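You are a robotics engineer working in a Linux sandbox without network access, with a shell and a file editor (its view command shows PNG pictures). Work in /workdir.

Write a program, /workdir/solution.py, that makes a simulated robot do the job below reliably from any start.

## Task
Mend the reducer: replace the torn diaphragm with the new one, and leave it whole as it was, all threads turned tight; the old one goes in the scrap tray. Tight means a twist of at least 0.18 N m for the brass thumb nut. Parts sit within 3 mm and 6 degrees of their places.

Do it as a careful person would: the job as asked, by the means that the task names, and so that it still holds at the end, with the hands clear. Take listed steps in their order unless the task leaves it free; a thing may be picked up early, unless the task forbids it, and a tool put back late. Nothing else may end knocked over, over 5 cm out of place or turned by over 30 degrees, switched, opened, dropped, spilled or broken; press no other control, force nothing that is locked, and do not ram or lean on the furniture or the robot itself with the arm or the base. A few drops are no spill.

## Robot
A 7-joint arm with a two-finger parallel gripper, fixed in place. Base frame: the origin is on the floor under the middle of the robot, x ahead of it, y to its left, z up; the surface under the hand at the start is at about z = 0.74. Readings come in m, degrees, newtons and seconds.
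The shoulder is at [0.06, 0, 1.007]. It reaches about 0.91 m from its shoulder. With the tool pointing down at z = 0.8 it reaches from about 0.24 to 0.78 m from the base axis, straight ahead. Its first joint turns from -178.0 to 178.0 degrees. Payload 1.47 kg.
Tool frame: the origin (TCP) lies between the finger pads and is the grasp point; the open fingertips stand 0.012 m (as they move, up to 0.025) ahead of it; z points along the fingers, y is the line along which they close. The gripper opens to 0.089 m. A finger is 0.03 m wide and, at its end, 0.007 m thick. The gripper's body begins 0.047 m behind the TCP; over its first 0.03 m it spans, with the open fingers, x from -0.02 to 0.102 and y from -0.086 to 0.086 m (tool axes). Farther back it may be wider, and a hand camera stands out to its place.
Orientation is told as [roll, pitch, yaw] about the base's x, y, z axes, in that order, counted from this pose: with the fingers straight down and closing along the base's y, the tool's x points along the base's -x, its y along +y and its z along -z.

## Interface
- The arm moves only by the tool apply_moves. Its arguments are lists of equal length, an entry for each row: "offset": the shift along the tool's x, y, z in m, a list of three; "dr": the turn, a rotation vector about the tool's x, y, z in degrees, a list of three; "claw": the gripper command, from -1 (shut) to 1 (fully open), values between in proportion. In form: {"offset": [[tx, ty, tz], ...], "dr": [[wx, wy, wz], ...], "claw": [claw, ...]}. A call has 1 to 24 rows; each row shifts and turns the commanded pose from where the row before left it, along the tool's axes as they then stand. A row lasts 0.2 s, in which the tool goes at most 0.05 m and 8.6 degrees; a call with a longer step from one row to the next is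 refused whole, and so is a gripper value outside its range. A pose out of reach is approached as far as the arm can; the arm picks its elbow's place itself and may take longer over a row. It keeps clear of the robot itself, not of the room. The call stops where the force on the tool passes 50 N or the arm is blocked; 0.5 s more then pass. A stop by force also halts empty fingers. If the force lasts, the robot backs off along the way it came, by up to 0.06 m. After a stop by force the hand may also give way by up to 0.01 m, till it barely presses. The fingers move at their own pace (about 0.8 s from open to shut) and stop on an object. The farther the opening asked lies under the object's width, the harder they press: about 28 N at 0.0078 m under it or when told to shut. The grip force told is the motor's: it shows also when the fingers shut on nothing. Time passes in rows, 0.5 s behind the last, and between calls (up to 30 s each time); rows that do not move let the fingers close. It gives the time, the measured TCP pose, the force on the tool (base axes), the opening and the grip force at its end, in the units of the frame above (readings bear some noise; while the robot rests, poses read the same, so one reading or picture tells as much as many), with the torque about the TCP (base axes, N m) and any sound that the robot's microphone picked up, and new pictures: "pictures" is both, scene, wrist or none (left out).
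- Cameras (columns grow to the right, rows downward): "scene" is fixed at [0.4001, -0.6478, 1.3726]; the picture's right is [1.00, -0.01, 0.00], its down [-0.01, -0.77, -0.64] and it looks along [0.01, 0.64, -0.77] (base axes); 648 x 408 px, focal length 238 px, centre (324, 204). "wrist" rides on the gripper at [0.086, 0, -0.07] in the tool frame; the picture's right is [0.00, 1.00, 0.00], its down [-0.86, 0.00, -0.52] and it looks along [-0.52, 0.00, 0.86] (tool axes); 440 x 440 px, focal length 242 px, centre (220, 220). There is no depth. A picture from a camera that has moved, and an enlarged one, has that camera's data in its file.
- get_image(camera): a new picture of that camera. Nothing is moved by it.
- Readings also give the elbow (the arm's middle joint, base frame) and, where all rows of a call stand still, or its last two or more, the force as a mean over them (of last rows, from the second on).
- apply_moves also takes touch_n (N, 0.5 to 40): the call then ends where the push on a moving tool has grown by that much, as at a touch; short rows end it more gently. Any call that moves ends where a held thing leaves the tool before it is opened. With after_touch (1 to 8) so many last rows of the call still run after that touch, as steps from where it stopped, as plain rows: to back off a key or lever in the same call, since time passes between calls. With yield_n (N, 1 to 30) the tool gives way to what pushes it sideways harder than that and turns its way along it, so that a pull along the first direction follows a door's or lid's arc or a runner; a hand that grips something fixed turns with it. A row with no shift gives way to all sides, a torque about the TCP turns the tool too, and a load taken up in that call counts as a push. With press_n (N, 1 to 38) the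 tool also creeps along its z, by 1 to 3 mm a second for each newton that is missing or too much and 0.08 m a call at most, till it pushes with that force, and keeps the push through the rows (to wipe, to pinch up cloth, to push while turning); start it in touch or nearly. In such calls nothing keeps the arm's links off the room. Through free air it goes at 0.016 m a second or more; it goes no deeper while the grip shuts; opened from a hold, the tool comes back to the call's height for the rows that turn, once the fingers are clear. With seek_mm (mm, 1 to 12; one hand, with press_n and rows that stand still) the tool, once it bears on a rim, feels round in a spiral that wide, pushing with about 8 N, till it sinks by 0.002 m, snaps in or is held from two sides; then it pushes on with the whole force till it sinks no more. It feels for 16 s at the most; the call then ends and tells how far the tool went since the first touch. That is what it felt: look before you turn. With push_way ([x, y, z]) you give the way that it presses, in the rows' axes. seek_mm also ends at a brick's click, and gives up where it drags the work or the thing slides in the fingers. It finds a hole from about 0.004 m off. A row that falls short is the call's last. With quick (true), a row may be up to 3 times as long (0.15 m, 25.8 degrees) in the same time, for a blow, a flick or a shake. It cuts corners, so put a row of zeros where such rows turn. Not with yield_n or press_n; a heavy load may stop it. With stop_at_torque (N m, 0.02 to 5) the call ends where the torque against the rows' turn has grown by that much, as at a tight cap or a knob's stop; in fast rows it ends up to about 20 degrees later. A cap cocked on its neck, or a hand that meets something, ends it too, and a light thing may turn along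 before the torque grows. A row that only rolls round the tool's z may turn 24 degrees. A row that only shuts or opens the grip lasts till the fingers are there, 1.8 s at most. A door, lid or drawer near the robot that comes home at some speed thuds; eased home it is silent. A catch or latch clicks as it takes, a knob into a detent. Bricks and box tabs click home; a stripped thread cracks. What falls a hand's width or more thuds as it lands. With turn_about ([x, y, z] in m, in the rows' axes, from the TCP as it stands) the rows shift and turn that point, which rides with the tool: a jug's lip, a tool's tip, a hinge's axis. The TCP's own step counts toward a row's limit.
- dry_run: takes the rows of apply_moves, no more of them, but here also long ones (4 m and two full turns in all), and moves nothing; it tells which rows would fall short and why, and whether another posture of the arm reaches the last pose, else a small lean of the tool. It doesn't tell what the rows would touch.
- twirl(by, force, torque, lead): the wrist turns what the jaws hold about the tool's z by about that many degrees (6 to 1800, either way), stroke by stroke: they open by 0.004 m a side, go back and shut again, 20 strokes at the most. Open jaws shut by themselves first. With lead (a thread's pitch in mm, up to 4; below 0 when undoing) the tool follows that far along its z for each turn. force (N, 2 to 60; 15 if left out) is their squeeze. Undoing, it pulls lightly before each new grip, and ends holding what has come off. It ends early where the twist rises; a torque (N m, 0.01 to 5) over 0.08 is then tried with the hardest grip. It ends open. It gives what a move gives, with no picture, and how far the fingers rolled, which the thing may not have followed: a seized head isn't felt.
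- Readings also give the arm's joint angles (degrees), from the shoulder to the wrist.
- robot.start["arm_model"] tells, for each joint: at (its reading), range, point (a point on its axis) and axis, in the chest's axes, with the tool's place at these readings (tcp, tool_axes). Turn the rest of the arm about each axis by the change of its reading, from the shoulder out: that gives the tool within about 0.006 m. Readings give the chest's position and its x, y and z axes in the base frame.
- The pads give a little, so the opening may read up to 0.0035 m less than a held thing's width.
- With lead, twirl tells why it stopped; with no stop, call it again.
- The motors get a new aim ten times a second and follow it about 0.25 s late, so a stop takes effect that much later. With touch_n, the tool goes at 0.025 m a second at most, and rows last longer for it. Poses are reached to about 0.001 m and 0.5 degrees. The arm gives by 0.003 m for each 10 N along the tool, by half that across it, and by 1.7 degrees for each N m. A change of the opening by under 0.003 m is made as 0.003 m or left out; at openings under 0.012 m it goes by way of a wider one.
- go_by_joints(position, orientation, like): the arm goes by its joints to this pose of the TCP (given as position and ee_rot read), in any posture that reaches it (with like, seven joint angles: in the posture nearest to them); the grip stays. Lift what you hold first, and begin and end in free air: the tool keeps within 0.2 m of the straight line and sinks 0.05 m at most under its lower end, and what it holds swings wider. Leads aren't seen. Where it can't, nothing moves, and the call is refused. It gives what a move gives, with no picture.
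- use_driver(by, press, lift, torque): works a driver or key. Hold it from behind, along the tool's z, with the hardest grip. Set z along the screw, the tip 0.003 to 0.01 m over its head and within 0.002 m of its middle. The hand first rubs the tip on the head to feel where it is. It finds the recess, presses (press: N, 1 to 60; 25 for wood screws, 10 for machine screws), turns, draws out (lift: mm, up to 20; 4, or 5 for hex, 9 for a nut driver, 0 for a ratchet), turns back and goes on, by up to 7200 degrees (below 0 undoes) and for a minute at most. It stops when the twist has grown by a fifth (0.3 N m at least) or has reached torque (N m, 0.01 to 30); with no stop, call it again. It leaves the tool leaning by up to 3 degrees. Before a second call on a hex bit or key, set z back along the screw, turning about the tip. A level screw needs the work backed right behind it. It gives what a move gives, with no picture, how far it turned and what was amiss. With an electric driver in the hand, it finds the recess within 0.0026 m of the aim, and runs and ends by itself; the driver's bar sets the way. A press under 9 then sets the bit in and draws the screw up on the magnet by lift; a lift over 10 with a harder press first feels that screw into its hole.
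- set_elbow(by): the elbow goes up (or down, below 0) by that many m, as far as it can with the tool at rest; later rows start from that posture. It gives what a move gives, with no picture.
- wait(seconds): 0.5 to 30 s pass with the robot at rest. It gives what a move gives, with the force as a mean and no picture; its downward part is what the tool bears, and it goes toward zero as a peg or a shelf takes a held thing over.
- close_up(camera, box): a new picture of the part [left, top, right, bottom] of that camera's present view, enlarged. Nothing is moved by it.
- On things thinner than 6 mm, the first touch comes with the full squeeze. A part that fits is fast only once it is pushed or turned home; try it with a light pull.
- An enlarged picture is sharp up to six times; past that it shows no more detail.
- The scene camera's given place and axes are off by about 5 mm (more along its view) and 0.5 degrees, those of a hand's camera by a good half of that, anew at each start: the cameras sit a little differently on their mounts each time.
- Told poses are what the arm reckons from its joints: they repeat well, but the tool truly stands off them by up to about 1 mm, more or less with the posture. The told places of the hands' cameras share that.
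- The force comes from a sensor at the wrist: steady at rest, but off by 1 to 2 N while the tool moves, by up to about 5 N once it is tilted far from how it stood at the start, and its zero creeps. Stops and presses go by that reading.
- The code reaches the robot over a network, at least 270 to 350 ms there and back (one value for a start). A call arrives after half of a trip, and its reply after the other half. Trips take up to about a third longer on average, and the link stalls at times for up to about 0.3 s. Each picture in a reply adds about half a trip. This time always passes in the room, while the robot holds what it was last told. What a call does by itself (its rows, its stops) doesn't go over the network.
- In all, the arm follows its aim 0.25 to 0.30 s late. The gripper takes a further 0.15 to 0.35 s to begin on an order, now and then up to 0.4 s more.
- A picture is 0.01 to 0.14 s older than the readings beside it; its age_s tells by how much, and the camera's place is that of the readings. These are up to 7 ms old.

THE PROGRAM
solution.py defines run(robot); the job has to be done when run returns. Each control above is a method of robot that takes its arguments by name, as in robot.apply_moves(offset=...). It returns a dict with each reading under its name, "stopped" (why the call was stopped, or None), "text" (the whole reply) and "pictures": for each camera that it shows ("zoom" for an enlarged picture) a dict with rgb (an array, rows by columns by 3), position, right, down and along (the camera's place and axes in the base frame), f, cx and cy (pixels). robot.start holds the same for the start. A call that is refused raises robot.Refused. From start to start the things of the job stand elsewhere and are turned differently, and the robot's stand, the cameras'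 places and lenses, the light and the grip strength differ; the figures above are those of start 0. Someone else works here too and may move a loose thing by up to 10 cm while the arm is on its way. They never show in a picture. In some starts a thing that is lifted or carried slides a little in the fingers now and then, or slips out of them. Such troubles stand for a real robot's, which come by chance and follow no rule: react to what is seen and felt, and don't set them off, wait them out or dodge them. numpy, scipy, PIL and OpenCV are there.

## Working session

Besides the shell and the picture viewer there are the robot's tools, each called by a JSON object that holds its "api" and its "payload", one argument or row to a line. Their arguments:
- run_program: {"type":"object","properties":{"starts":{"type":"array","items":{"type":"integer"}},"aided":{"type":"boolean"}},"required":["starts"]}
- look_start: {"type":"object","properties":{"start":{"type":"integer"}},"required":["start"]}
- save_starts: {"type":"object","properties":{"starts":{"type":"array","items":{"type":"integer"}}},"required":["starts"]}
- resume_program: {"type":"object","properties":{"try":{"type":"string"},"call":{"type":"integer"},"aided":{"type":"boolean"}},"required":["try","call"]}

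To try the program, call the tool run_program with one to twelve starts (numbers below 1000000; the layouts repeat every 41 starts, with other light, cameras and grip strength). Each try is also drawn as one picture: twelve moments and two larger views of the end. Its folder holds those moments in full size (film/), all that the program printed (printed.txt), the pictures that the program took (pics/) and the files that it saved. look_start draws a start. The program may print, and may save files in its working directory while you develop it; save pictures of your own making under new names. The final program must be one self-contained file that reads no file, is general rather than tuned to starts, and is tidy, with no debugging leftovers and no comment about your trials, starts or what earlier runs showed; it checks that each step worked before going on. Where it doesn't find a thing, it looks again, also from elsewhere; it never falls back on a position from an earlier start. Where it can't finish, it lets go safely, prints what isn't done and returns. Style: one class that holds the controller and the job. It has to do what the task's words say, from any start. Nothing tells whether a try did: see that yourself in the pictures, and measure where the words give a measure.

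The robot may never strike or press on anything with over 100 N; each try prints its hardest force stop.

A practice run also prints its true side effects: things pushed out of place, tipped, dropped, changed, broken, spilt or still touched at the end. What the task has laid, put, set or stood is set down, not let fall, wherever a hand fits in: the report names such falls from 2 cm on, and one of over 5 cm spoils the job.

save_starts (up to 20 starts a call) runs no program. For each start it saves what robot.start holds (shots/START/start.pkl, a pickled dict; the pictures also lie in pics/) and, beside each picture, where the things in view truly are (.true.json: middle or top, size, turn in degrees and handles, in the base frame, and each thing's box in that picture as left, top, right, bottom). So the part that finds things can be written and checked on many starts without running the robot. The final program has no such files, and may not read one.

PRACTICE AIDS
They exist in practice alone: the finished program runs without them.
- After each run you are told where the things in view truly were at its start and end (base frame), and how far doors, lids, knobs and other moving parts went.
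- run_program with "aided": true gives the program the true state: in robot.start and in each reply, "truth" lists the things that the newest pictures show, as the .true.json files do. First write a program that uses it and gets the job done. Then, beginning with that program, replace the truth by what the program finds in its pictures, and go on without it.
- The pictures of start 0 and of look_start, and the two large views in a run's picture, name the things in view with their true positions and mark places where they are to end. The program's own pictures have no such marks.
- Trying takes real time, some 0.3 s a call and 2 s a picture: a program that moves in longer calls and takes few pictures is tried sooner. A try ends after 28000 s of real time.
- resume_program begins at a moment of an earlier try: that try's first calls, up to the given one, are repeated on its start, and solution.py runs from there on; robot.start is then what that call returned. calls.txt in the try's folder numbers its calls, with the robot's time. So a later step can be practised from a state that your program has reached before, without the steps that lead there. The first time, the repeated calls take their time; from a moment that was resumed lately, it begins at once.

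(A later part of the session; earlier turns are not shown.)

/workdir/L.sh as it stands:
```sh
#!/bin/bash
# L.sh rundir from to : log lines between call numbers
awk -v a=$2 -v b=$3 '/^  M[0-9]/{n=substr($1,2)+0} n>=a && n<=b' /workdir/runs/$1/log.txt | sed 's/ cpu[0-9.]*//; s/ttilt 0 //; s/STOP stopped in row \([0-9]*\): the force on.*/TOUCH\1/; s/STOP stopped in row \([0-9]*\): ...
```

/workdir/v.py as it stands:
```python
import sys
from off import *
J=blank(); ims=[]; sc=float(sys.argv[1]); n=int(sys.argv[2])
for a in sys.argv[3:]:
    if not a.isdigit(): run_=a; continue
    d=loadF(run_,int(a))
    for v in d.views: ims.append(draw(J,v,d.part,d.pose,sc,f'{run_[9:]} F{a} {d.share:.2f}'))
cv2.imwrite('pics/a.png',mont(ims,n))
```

```bash
cd /workdir && ./L.sh 021_start18 160 195 120 | grep -v "travel"; echo; ./L.sh 021_start21 370 445 130 | grep -vE "travel|pick<take"
```

```text
M160 t354 lose_load<check_load p[.5568,.265,.7976] r[.0,.6,-80.5] F[.1,-.4,.0] Mz-.01 w.0000 g23 j[22,-16,-61]  
SLIP left thumb nut at [-103.2,66.5,24.6] ERR [-42.9,-41.2,25.1] ttilt 180 z[.74,.765]
SETBACK the left thumb nut slipped out of the fingers call 161
F36 examine nut sh .87 p[510.3,299.7,769.0] tilt 179.0 ERR [.4,-1.6,4.5] ttilt 180 z[.74,.765]
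F37 examine nut sh .87 p[509.7,300.5,765.4] tilt 179.0 ERR [.2,-1.0,.9] ttilt 180 z[.74,.765]
F38 examine nut sh .88 p[509.8,300.5,765.3] tilt 179.0 ERR [.2,-1.1,.8] ttilt 180 z[.74,.765]
M174 t381 reach_down<pick p[.5104,.3006,.7668] r[.0,.3,-146.0] F[.2,-.6,.3] Mz.00 w.0352 g0 j[20,-17,11]  
M175 t382 grip<pick p[.51,.3008,.7672] r[.0,.4,-146.1] F[.2,-.5,.3] Mz.00 w.0253 g28 j[20,-16,11]  
M176 t386 carry<carry p[.4223,.2688,.7783] r[-.3,55.1,-143.4] F[-.4,-1.2,-1.2] Mz.17 w.0253 g28 j[-26,-6,19]  
M177 t387 carry<carry p[.4218,.2698,.7822] r[-.4,55.0,-143.6] F[-.5,-1.2,-.4] Mz.17 w.0253 g28 j[-26,-6,18]  
F39 check_grip nut sh .90 p[422.3,270.0,779.9] tilt 124.1 ERR [-.8,-.4,-.1] ttilt 125 z[.751,.795] band [-1.3,.2,20.3] d
M179 t389 set_down<park p[.4227,.2705,.7743] r[.3,53.2,-143.0] F[-1.0,-.7,-.4] Mz.08 w.0253 g28 j[-26,-6,18]  
M180 t392 set_down<park p[.4221,.2703,.7668] r[.3,53.2,-143.1] F[-.3,-.9,.1] Mz.14 w.0253 g28 j[-25,-5,18] TOUCH10
M181 t393 release<set_down p[.4221,.2703,.7668] r[.3,53.2,-143.1] F[-.5,-.8,.0] Mz.13 w.0355 g0 j[-25,-5,18]  
F40 examine nut sh .76 p[409.8,263.1,754.5] tilt 93.6 ERR [-.6,-3.6,1.7] ttilt 90 z[.737,.768]
F41 examine nut sh .63 p[418.6,272.4,730.5] tilt 16.5 ERR [.4,1.8,-9.5] ttilt 90 z[.737,.768]
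F42 examine nut sh .63 p[419.1,272.5,729.6] tilt 15.8 ERR [.7,1.5,-10.4] ttilt 90 z[.737,.768]
M194 t423 reach_down<pick p[.4149,.2826,.768] r[.6,-15.9,-67.8] F[.1,-.8,.8] Mz.00 w.0352 g0 j[-51,15,-78] TOUCH9
M195 t424 reach_down<pick p[.4149,.2828,.7691] r[.7,-15.9,-67.9] F[.0,-.5,-.1] Mz-.01 w.0348 g0 j[-51,15,-77]  

M370 t805 grip<pick p[.6589,.0,.8277] r[.1,.0,-179.8] F[.2,-.7,-.8] Mz.01 w.0368 g27 j[0,0,0]  
M371 t806 feel<pick p[.6589,.0,.8277] r[.1,.0,-179.8] F[.6,-.3,-.8] Mz.00 w.0368 g28 j[0,0,0]  
M377 t819 carry<set_down p[.6327,.0412,.8521] r[.3,.2,-175.6] F[.9,-.1,-1.5] Mz.00 w.0368 g28 j[2,-1,0]  
M378 t821 carry<set_down p[.6328,.0412,.852] r[.3,.2,-175.6] F[.9,-.3,-1.0] Mz.00 w.0448 g0 j[2,-1,0]  
M379 t822 feel<carry p[.6328,.0412,.8519] r[.3,.2,-175.6] F[.8,-.5,-1.0] Mz.00 w.0448 g0 j[2,-1,0]  
M380 t824 carry<set_down p[.6327,.0442,.8526] r[-.1,.2,-175.4] F[.0,2.4,.4] Mz-.01 w.0280 g27 j[2,-1,0]  
DROP failed
M381 t827 carry<carry p[.5914,.1043,.7959] r[.5,.0,-168.1] F[.7,-.1,-.8] Mz.00 w.0000 g22 j[4,-3,2] STOP stopped in row 10: the he
M382 t831 lose_load<check_load p[.5916,.1039,.7959] r[.5,.0,-168.1] F[.6,-.4,-.7] Mz.00 w.0000 g22 j[4,-3,1]  
SLIP spring seat at [-68.6,103.6,29.1] ERR [-45.5,9.7,29.7] z[.74,.755]
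SETBACK the spring seat slipped out of the fingers call 383
F73 examine seat with spring sh .99 p[637.8,104.4,752.2] tilt 178.9 ERR [-.2,.3,-2.3] z[.74,.755]
F74 examine seat with spring sh .75 p[637.7,104.5,749.5] tilt 177.6 ERR [-.1,.8,-5.0] z[.74,.755]
F75 examine seat with spring sh .75 p[637.7,104.4,749.5] tilt 177.7 ERR [-.1,.8,-5.0] z[.74,.755]
M396 t860 reach_down<pick p[.6382,.1047,.7656] r[-.1,-.2,-94.8] F[.2,-.1,-.6] Mz.00 w.0464 g0 j[13,-12,-67]  
M397 t862 grip<pick p[.6381,.105,.7658] r[-.1,-.2,-94.7] F[.5,-.2,-.7] Mz.00 w.0364 g28 j[13,-12,-67]  
M398 t867 carry<carry p[.489,.1783,.7922] r[.0,55.3,-157.3] F[1.0,-1.5,-1.9] Mz.23 w.0360 g28 j[70,19,-76]  
M399 t868 carry<carry p[.4886,.1791,.795] r[-.1,55.2,-157.3] F[1.0,-1.3,-2.2] Mz.20 w.0360 g28 j[70,20,-76]  
F76 check_grip seat with spring sh .64 p[500.7,184.1,785.1] tilt 122.7 ERR [4.8,-.3,-3.0] ttilt 55 z[.758,.81] band [-.5,.1,21.4] 
M401 t870 set_down<park p[.4892,.1781,.788] r[-.2,55.2,-157.4] F[1.0,-1.1,-1.6] Mz.17 w.0360 g28 j[69,18,-76]  
M402 t873 set_down<park p[.4894,.1784,.7795] r[-.1,55.2,-157.3] F[.9,-1.3,-1.7] Mz.19 w.0360 g28 j[67,16,-76]  
M403 t875 release<set_down p[.4894,.1784,.7796] r[-.1,55.2,-157.3] F[.9,-1.2,-1.5] Mz.18 w.0464 g0 j[67,16,-76]  
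F77 examine seat with spring sh 1.00 p[525.0,189.5,748.4] tilt 179.6 ERR [.2,.4,-6.1] z[.74,.755]
F78 examine seat with spring sh .75 p[524.6,189.4,749.6] tilt 177.6 ERR [-.1,.8,-4.9] z[.74,.755]
F79 examine seat with spring sh .75 p[524.6,189.4,749.6] tilt 177.6 ERR [-.1,.8,-4.9] z[.74,.755]
M416 t906 reach_down<pick p[.525,.1908,.7657] r[.1,.1,-157.6] F[.5,-.6,-1.0] Mz.00 w.0460 g0 j[3,-2,1]  
M417 t908 grip<pick p[.5251,.1908,.7661] r[.0,.1,-157.6] F[.4,-.3,-1.0] Mz.00 w.0368 g28 j[3,-2,1]  
M418 t912 carry<carry p[.489,.1791,.814] r[.2,55.0,-157.4] F[1.1,-1.5,-2.2] Mz.21 w.0368 g28 j[-8,-1,4]  
M419 t913 carry<carry p[.4893,.1791,.7961] r[.3,54.8,-157.3] F[1.0,-1.3,-1.9] Mz.19 w.0368 g28 j[-7,-1,4]  
F80 check_grip seat with spring sh .66 p[501.2,184.3,785.6] tilt 124.0 ERR [4.7,.9,-3.6] ttilt 55 z[.76,.809] band [-1.0,-.3,21.7]
M421 t915 set_down<park p[.4897,.1793,.7896] r[-.6,54.3,-158.0] F[.7,-1.3,-1.8] Mz.17 w.0368 g28 j[-7,-1,5]  
M422 t918 set_down<park p[.4893,.1792,.7812] r[-.5,54.3,-158.0] F[.9,-1.0,-1.5] Mz.15 w.0368 g28 j[-7,-1,5]  
M423 t920 release<set_down p[.4893,.1792,.7812] r[-.5,54.3,-158.0] F[1.0,-1.3,-1.7] Mz.20 w.0456 g0 j[-7,-1,5]  
F81 examine seat with spring sh 1.00 p[528.2,201.4,748.6] tilt 179.7 ERR [.3,.3,-5.9] z[.74,.755]
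F82 examine seat with spring sh .76 p[528.1,201.3,749.6] tilt 177.8 ERR [.2,.5,-4.9] z[.74,.755]
F83 examine seat with spring sh .75 p[528.1,201.3,749.6] tilt 177.8 ERR [.2,.5,-4.9] z[.74,.755]
M434 t946 reach_down<pick p[.5284,.2016,.7659] r[-.1,.0,-156.8] F[.5,-.6,-.9] Mz.00 w.0460 g0 j[16,-12,8]  
M435 t948 grip<pick p[.5281,.2021,.7663] r[.1,.0,-156.9] F[.5,-.5,-.8] Mz-.01 w.0368 g28 j[16,-12,9]  
M436 t951 carry<set_down p[.5009,.1856,.8224] r[-.3,37.3,-157.5] F[.9,-1.2,-1.9] Mz.13 w.0368 g28 j[-30,-19,18]  
M437 t953 carry<set_down p[.5012,.1858,.8222] r[-.2,37.2,-157.5] F[.9,-1.1,-1.8] Mz.12 w.0448 g0 j[-29,-19,18]  
M438 t954 feel<carry p[.5012,.1858,.8222] r[-.2,37.2,-157.5] F[.9,-1.1,-1.9] Mz.12 w.0448 g0 j[-29,-19,18]  
M439 t956 carry<set_down p[.5012,.1858,.8222] r[-.2,37.2,-157.5] F[.8,-1.2,-1.8] Mz.12 w.0000 g23 j[-29,-19,18]  
M440 t960 lose_load<check_load p[.5012,.1858,.8222] r[-.2,37.2,-157.5] F[.9,-1.1,-1.7] Mz.12 w.0000 g23 j[-29,-19,18]  
SLIP spring seat at [-149.9,189.1,68.6] 
SETBACK the spring seat slipped out of the fingers call 441
F84 examine seat with spring sh .93 p[602.1,222.2,756.8] tilt 178.1 
```

```bash
cd /workdir && c(){ sed 's/ cpu[0-9.]*//; s/ttilt 0 //; s/, /,/g; s/ERR//; s/examine //' | cut -c1-110; }; for s in 18 19 20; do echo == $s; grep -E "^F.* examine" runs/021_start$s/log.txt | tail -n +4 | awk 'NR%1==0' | c | sed 's/ p\[[0-9.-]*,[0-9.-]*,/ z/; s/seat with spring/SS/; s/ z\[.*//' | paste - - | head -34; done; python3 v.py 0.8 3 021_start18 40 41
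```

```text
== 18
F36 nut sh 0.87 z769.0] tilt 179.0  [0.4,-1.6,4.5] ttilt 180	F37 nut sh 0.87 z765.4] tilt 179.0  [0.2,-1.0,0.9] ttilt 180
F38 nut sh 0.88 z765.3] tilt 179.0  [0.2,-1.1,0.8] ttilt 180	F40 nut sh 0.76 z754.5] tilt 93.6  [-0.6,-3.6,1.7] ttilt 90
F41 nut sh 0.63 z730.5] tilt 16.5  [0.4,1.8,-9.5] ttilt 90	F42 nut sh 0.63 z729.6] tilt 15.8  [0.7,1.5,-10.4] ttilt 90
== 19
F31 nut sh 0.93 z767.0] tilt 179.3  [1.8,-0.0,2.5] ttilt 180	F32 nut sh 0.90 z764.7] tilt 178.9  [1.3,0.1,0.2] ttilt 180
F33 nut sh 0.90 z764.8] tilt 178.9  [1.3,0.1,0.3] ttilt 180	F35 nut sh 0.97 z753.4] tilt 91.4  [0.5,-0.4,1.1] ttilt 90
F36 nut sh 0.93 z753.0] tilt 91.5  [0.4,-0.6,0.7] ttilt 90	F37 nut sh 0.93 z753.0] tilt 91.5  [0.4,-0.6,0.6] ttilt 90
F39 nut sh 0.93 z735.4] tilt 0.5  [1.0,-0.6,-4.1]	F40 nut sh 0.95 z740.0] tilt 1.2  [1.1,0.1,0.5]
F41 nut sh 0.96 z740.0] tilt 1.0  [1.0,0.0,0.5]	F46 nut sh 0.88 z804.8] tilt 8.7  [-1.8,-0.5,-5.8]
F47 nut sh 0.88 z811.0] tilt 1.6  [0.8,-1.1,0.5]	F48 nut sh 0.84 z811.1] tilt 1.5  [0.8,-1.1,0.6]
F102 SS sh 0.38 z743.8] tilt 69.7  [-218.6,-214.3,-0.6]	F103 SS sh 0.17 z737.5] tilt 68.6  [-114.4,-287.5,-6.8]
F104 SS sh 0.14 z737.7] tilt 69.0  [-114.4,-287.6,-6.6]	F105 seat sh 0.57 z760.5] tilt 70.9  [-231.3,-198.2,16.0]
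F106 seat sh 0.21 z745.9] tilt 110.8  [-125.9,-283.3,-3.7]	F107 seat sh 0.23 z745.9] tilt 110.9  [-125.8,-283.3,-3.7]
F108 SS sh 0.37 z745.1] tilt 111.4  [-177.5,-202.5,-4.6]	F109 SS sh 0.21 z739.2] tilt 104.3  [-92.9,-257.9,-9.7]
F110 SS sh 0.20 z739.0] tilt 104.2  [-92.8,-257.7,-9.9]	F111 seat sh 0.58 z745.4] tilt 112.8  [-195.2,-221.0,-4.5]
F112 SS sh 0.37 z743.9] tilt 111.8  [-239.4,-198.7,-5.9]	F113 SS sh 0.22 z731.3] tilt 113.0  [-159.7,-288.1,-18.6]
F114 SS sh 0.19 z731.5] tilt 113.2  [-159.7,-288.1,-18.5]	F115 seat sh 0.57 z767.2] tilt 112.6  [-243.8,-199.4,17.3]
F116 seat sh 0.20 z745.8] tilt 111.4  [-155.7,-298.8,-3.9]	F117 seat sh 0.22 z745.6] tilt 111.4  [-155.7,-298.8,-4.1]
F118 SS sh 0.37 z762.2] tilt 69.8  [-165.7,-210.7,17.8]	F119 SS sh 0.19 z731.1] tilt 113.9  [-89.7,-268.5,-18.9]
F120 SS sh 0.20 z731.4] tilt 114.0  [-90.9,-268.9,-18.7]	F121 seat sh 0.58 z742.4] tilt 109.5  [-161.6,-204.5,-7.2]
F122 seat sh 0.25 z745.1] tilt 110.3  [-86.5,-258.0,-4.5]	F123 seat sh 0.24 z745.1] tilt 110.3  [-86.1,-257.9,-4.5]
F124 SS sh 0.41 z744.4] tilt 107.6  [-284.6,-196.9,-4.9]	F125 SS sh 0.28 z756.3] tilt 113.0  [-182.9,-305.9,6.3]
F126 SS sh 0.28 z756.5] tilt 113.1  [-182.8,-305.9,6.6]	F127 seat sh 0.60 z763.5] tilt 70.8  [-277.3,-194.7,18.9]
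F128 seat sh 0.23 z745.8] tilt 111.9  [-161.9,-313.2,-4.0]	F129 seat sh 0.23 z745.6] tilt 111.9  [-162.1,-313.2,-4.2]
F130 SS sh 0.36 z744.2] tilt 107.2  [-140.4,-204.3,-5.1]	F131 SS sh 0.21 z730.4] tilt 109.3  [-59.2,-245.8,-19.1]
F132 SS sh 0.20 z730.4] tilt 109.3  [-59.1,-245.8,-19.0]	F133 seat sh 0.58 z767.1] tilt 112.6  [-138.4,-206.3,17.2]
F134 seat sh 0.19 z745.0] tilt 108.8  [-51.0,-246.8,-4.4]	F135 seat sh 0.21 z744.9] tilt 108.8  [-50.7,-246.6,-4.5]
F136 SS sh 0.33 z759.2] tilt 63.4  [-190.8,-156.4,15.5]	F137 seat sh 0.59 z743.6] tilt 51.6  [-201.4,-161.4,1.3]
F138 seat sh 0.20 z744.4] tilt 109.8  [-62.7,-251.2,-5.1]	F139 seat sh 0.21 z744.4] tilt 109.8  [-62.5,-251.1,-5.2]
F140 SS sh 0.27 z740.1] tilt 64.9  [-178.0,-175.7,-3.7]	F141 seat sh 0.56 z757.7] tilt 54.0  [-183.6,-155.3,15.2]
F142 seat sh 0.18 z774.0] tilt 106.7  [-60.8,-243.2,24.8]	F143 seat sh 0.17 z774.1] tilt 106.7  [-62.0,-243.4,25.0]
F144 SS sh 0.31 z741.1] tilt 65.1  [-133.6,-189.8,-2.8]	F145 seat sh 0.57 z743.1] tilt 54.1  [-132.2,-183.7,0.4]
F146 seat sh 0.20 z744.5] tilt 110.1  [-5.9,-231.7,-5.1]	F147 seat sh 0.21 z744.5] tilt 110.1  [-6.2,-231.8,-5.0]
F148 SS sh 0.32 z741.1] tilt 49.9  [-124.6,-196.2,-1.1]	F149 seat sh 0.58 z759.5] tilt 54.2  [-113.1,-177.8,16.8]
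F150 seat sh 0.11 z742.0] tilt 115.4  [-4.5,-208.0,-8.2]	F151 seat sh 0.12 z741.6] tilt 115.3  [-4.4,-207.8,-8.6]
F152 SS sh 0.31 z740.2] tilt 65.3  [-79.8,-208.5,-3.6]	F153 seat sh 0.66 z759.9] tilt 54.3  [-99.5,-182.1,17.3]
F154 seat sh 0.18 z736.9] tilt 111.8  [3.3,-205.5,-12.9]	F155 seat sh 0.19 z736.5] tilt 112.7  [3.3,-205.3,-13.4]
F156 SS sh 0.94 z747.8] tilt 174.5  [1.7,-0.5,-6.6]	F157 SS sh 0.81 z749.5] tilt 178.0  [1.5,-0.3,-5.0]
== 20
F83 diaphragm sh 0.36 z751.9] tilt 7.8  [-71.2,-33.5,-10.4] yaw -18.8 ttilt 36	F84 diaphragm sh 0.76 z767.8] tilt 36.4  [0.4,-3.6,2.1] yaw -20.9 ttilt 36
F85 diaphragm sh 0.56 z768.0] tilt 36.3  [0.2,-3.3,2.0] yaw -18.2 ttilt 36	F86 diaphragm sh 0.65 z767.8] tilt 36.4  [-0.0,-1.4,0.4] yaw -9.2 ttilt 36
F88 diaphragm sh 0.59 z751.5] tilt 11.9  [0.6,-12.3,7.2] yaw -36.0 ttilt 7	F89 diaphragm sh 0.51 z747.4] tilt 9.1  [1.9,-8.5,2.5] yaw -35.7 ttilt 7
F90 diaphragm sh 0.72 z745.7] tilt 7.1  [0.6,-1.6,-0.3] yaw -0.8 ttilt 7	F105 SS sh 1.00 z748.5] tilt 178.9  [0.6,-1.3,-6.0]
F106 SS sh 0.89 z749.2] tilt 177.7  [0.6,-1.6,-5.3]	F107 SS sh 0.92 z749.2] tilt 177.8  [0.6,-1.5,-5.3]
F111 SS sh 0.98 z752.3] tilt 176.7  [1.3,-1.1,-2.2]	F112 SS sh 0.89 z749.3] tilt 176.8  [0.7,-1.5,-5.1]
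F113 SS sh 0.92 z749.3] tilt 176.9  [0.7,-1.5,-5.2]	F114 SS sh 1.00 z748.3] tilt 178.2  [0.5,-0.8,-6.2]
F115 SS sh 0.85 z749.0] tilt 179.4  [0.0,-1.0,-5.5]	F116 SS sh 0.85 z749.2] tilt 179.7  [0.1,-0.9,-5.3]
F120 SS sh 1.00 z748.4] tilt 179.7  [0.0,-1.0,-6.1]	F121 SS sh 0.90 z749.5] tilt 177.9  [0.4,-1.2,-5.0]
F122 SS sh 0.86 z749.5] tilt 178.0  [0.4,-1.1,-5.0]	F123 SS sh 1.00 z753.4] tilt 178.6 
F124 SS sh 0.76 z755.6] tilt 178.1 	F125 SS sh 0.76 z755.7] tilt 177.8 
F129 SS sh 0.97 z753.4] tilt 178.3 	F130 SS sh 0.76 z755.8] tilt 177.0 
F131 SS sh 0.77 z755.7] tilt 177.0 	F133 SS sh 1.00 z753.6] tilt 179.5  [0.4,-1.0,-0.8] ttilt 180
F134 SS sh 0.80 z756.4] tilt 177.9  [0.2,-1.6,1.9] ttilt 180	F135 SS sh 0.82 z756.4] tilt 177.7  [0.2,-1.6,1.9] ttilt 180
F137 SS sh 1.00 z753.8] tilt 179.6  [-0.3,-0.3,-0.7] ttilt 180	F138 SS sh 0.80 z756.1] tilt 178.3  [-0.4,-0.6,1.6] ttilt 180
F139 SS sh 0.80 z756.2] tilt 178.3  [-0.4,-0.7,1.7] ttilt 180	F141 SS sh 1.00 z753.8] tilt 179.8  [0.6,-0.7,-0.7] ttilt 180
F142 SS sh 0.80 z755.7] tilt 178.8  [0.1,-0.8,1.2] ttilt 180	F143 SS sh 0.80 z755.7] tilt 178.5  [0.1,-0.9,1.2] ttilt 180
F144 SS sh 0.52 z746.1] tilt 87.7  [-1.2,7.5,-11.6] ttilt 90	F145 SS sh 0.59 z758.3] tilt 89.7  [0.2,5.5,0.3] ttilt 90
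F146 SS sh 0.59 z758.3] tilt 89.7  [0.2,5.5,0.3] ttilt 90	F148 SS sh 0.65 z751.9] tilt 90.2  [-0.1,5.6,-6.2] ttilt 90
F149 SS sh 0.59 z758.2] tilt 89.7  [0.1,5.7,0.2] ttilt 90	F150 SS sh 0.59 z758.2] tilt 89.7  [0.1,5.7,0.2] ttilt 90
F152 SS sh 1.00 z753.4] tilt 179.4  [0.6,-0.7,-1.1] ttilt 180	F153 SS sh 0.80 z755.5] tilt 178.2  [0.7,-0.8,1.0] ttilt 180
F154 SS sh 0.80 z755.6] tilt 178.1  [0.7,-0.8,1.1] ttilt 180	F155 SS sh 1.00 z748.6] tilt 176.4  [0.6,-0.2,-5.9]
F156 SS sh 0.86 z749.6] tilt 178.2  [0.1,-0.4,-4.9]	F157 SS sh 0.85 z749.6] tilt 178.4  [0.1,-0.4,-4.9]
F161 SS sh 1.00 z748.6] tilt 179.4  [0.2,-0.6,-5.9]	F162 SS sh 0.88 z749.1] tilt 177.9  [0.2,-0.5,-5.3]
F163 SS sh 0.89 z749.2] tilt 177.9  [0.2,-0.5,-5.3]	F165 SS sh 1.00 z748.5] tilt 178.7  [0.2,-0.4,-6.0]
F166 SS sh 0.79 z749.4] tilt 177.4  [-0.4,-0.5,-5.1]	F167 SS sh 0.79 z749.4] tilt 177.2  [-0.4,-0.5,-5.1]
F169 SS sh 1.00 z748.8] tilt 179.4  [0.6,-0.9,-5.7]	F170 SS sh 0.80 z749.2] tilt 177.2  [0.3,-0.9,-5.3]
F171 SS sh 0.79 z749.3] tilt 177.2  [0.3,-1.0,-5.2]	F173 SS sh 1.00 z748.8] tilt 179.4  [0.0,-1.0,-5.7]
F174 SS sh 0.77 z750.0] tilt 177.5  [-0.5,-1.5,-4.5]	F175 SS sh 0.77 z750.1] tilt 177.3  [-0.5,-1.6,-4.4]
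F177 SS sh 1.00 z748.8] tilt 179.6  [-0.4,-0.7,-5.7]	F178 SS sh 0.79 z749.9] tilt 177.3  [-0.6,-0.8,-4.6]
F179 SS sh 0.79 z749.9] tilt 177.1  [-0.6,-0.9,-4.6]	F181 SS sh 1.00 z748.8] tilt 179.7  [-0.2,-0.3,-5.7]
F182 SS sh 0.78 z750.0] tilt 177.8  [-0.6,-0.8,-4.5]	F183 SS sh 0.77 z750.0] tilt 177.8  [-0.6,-0.8,-4.5]
```

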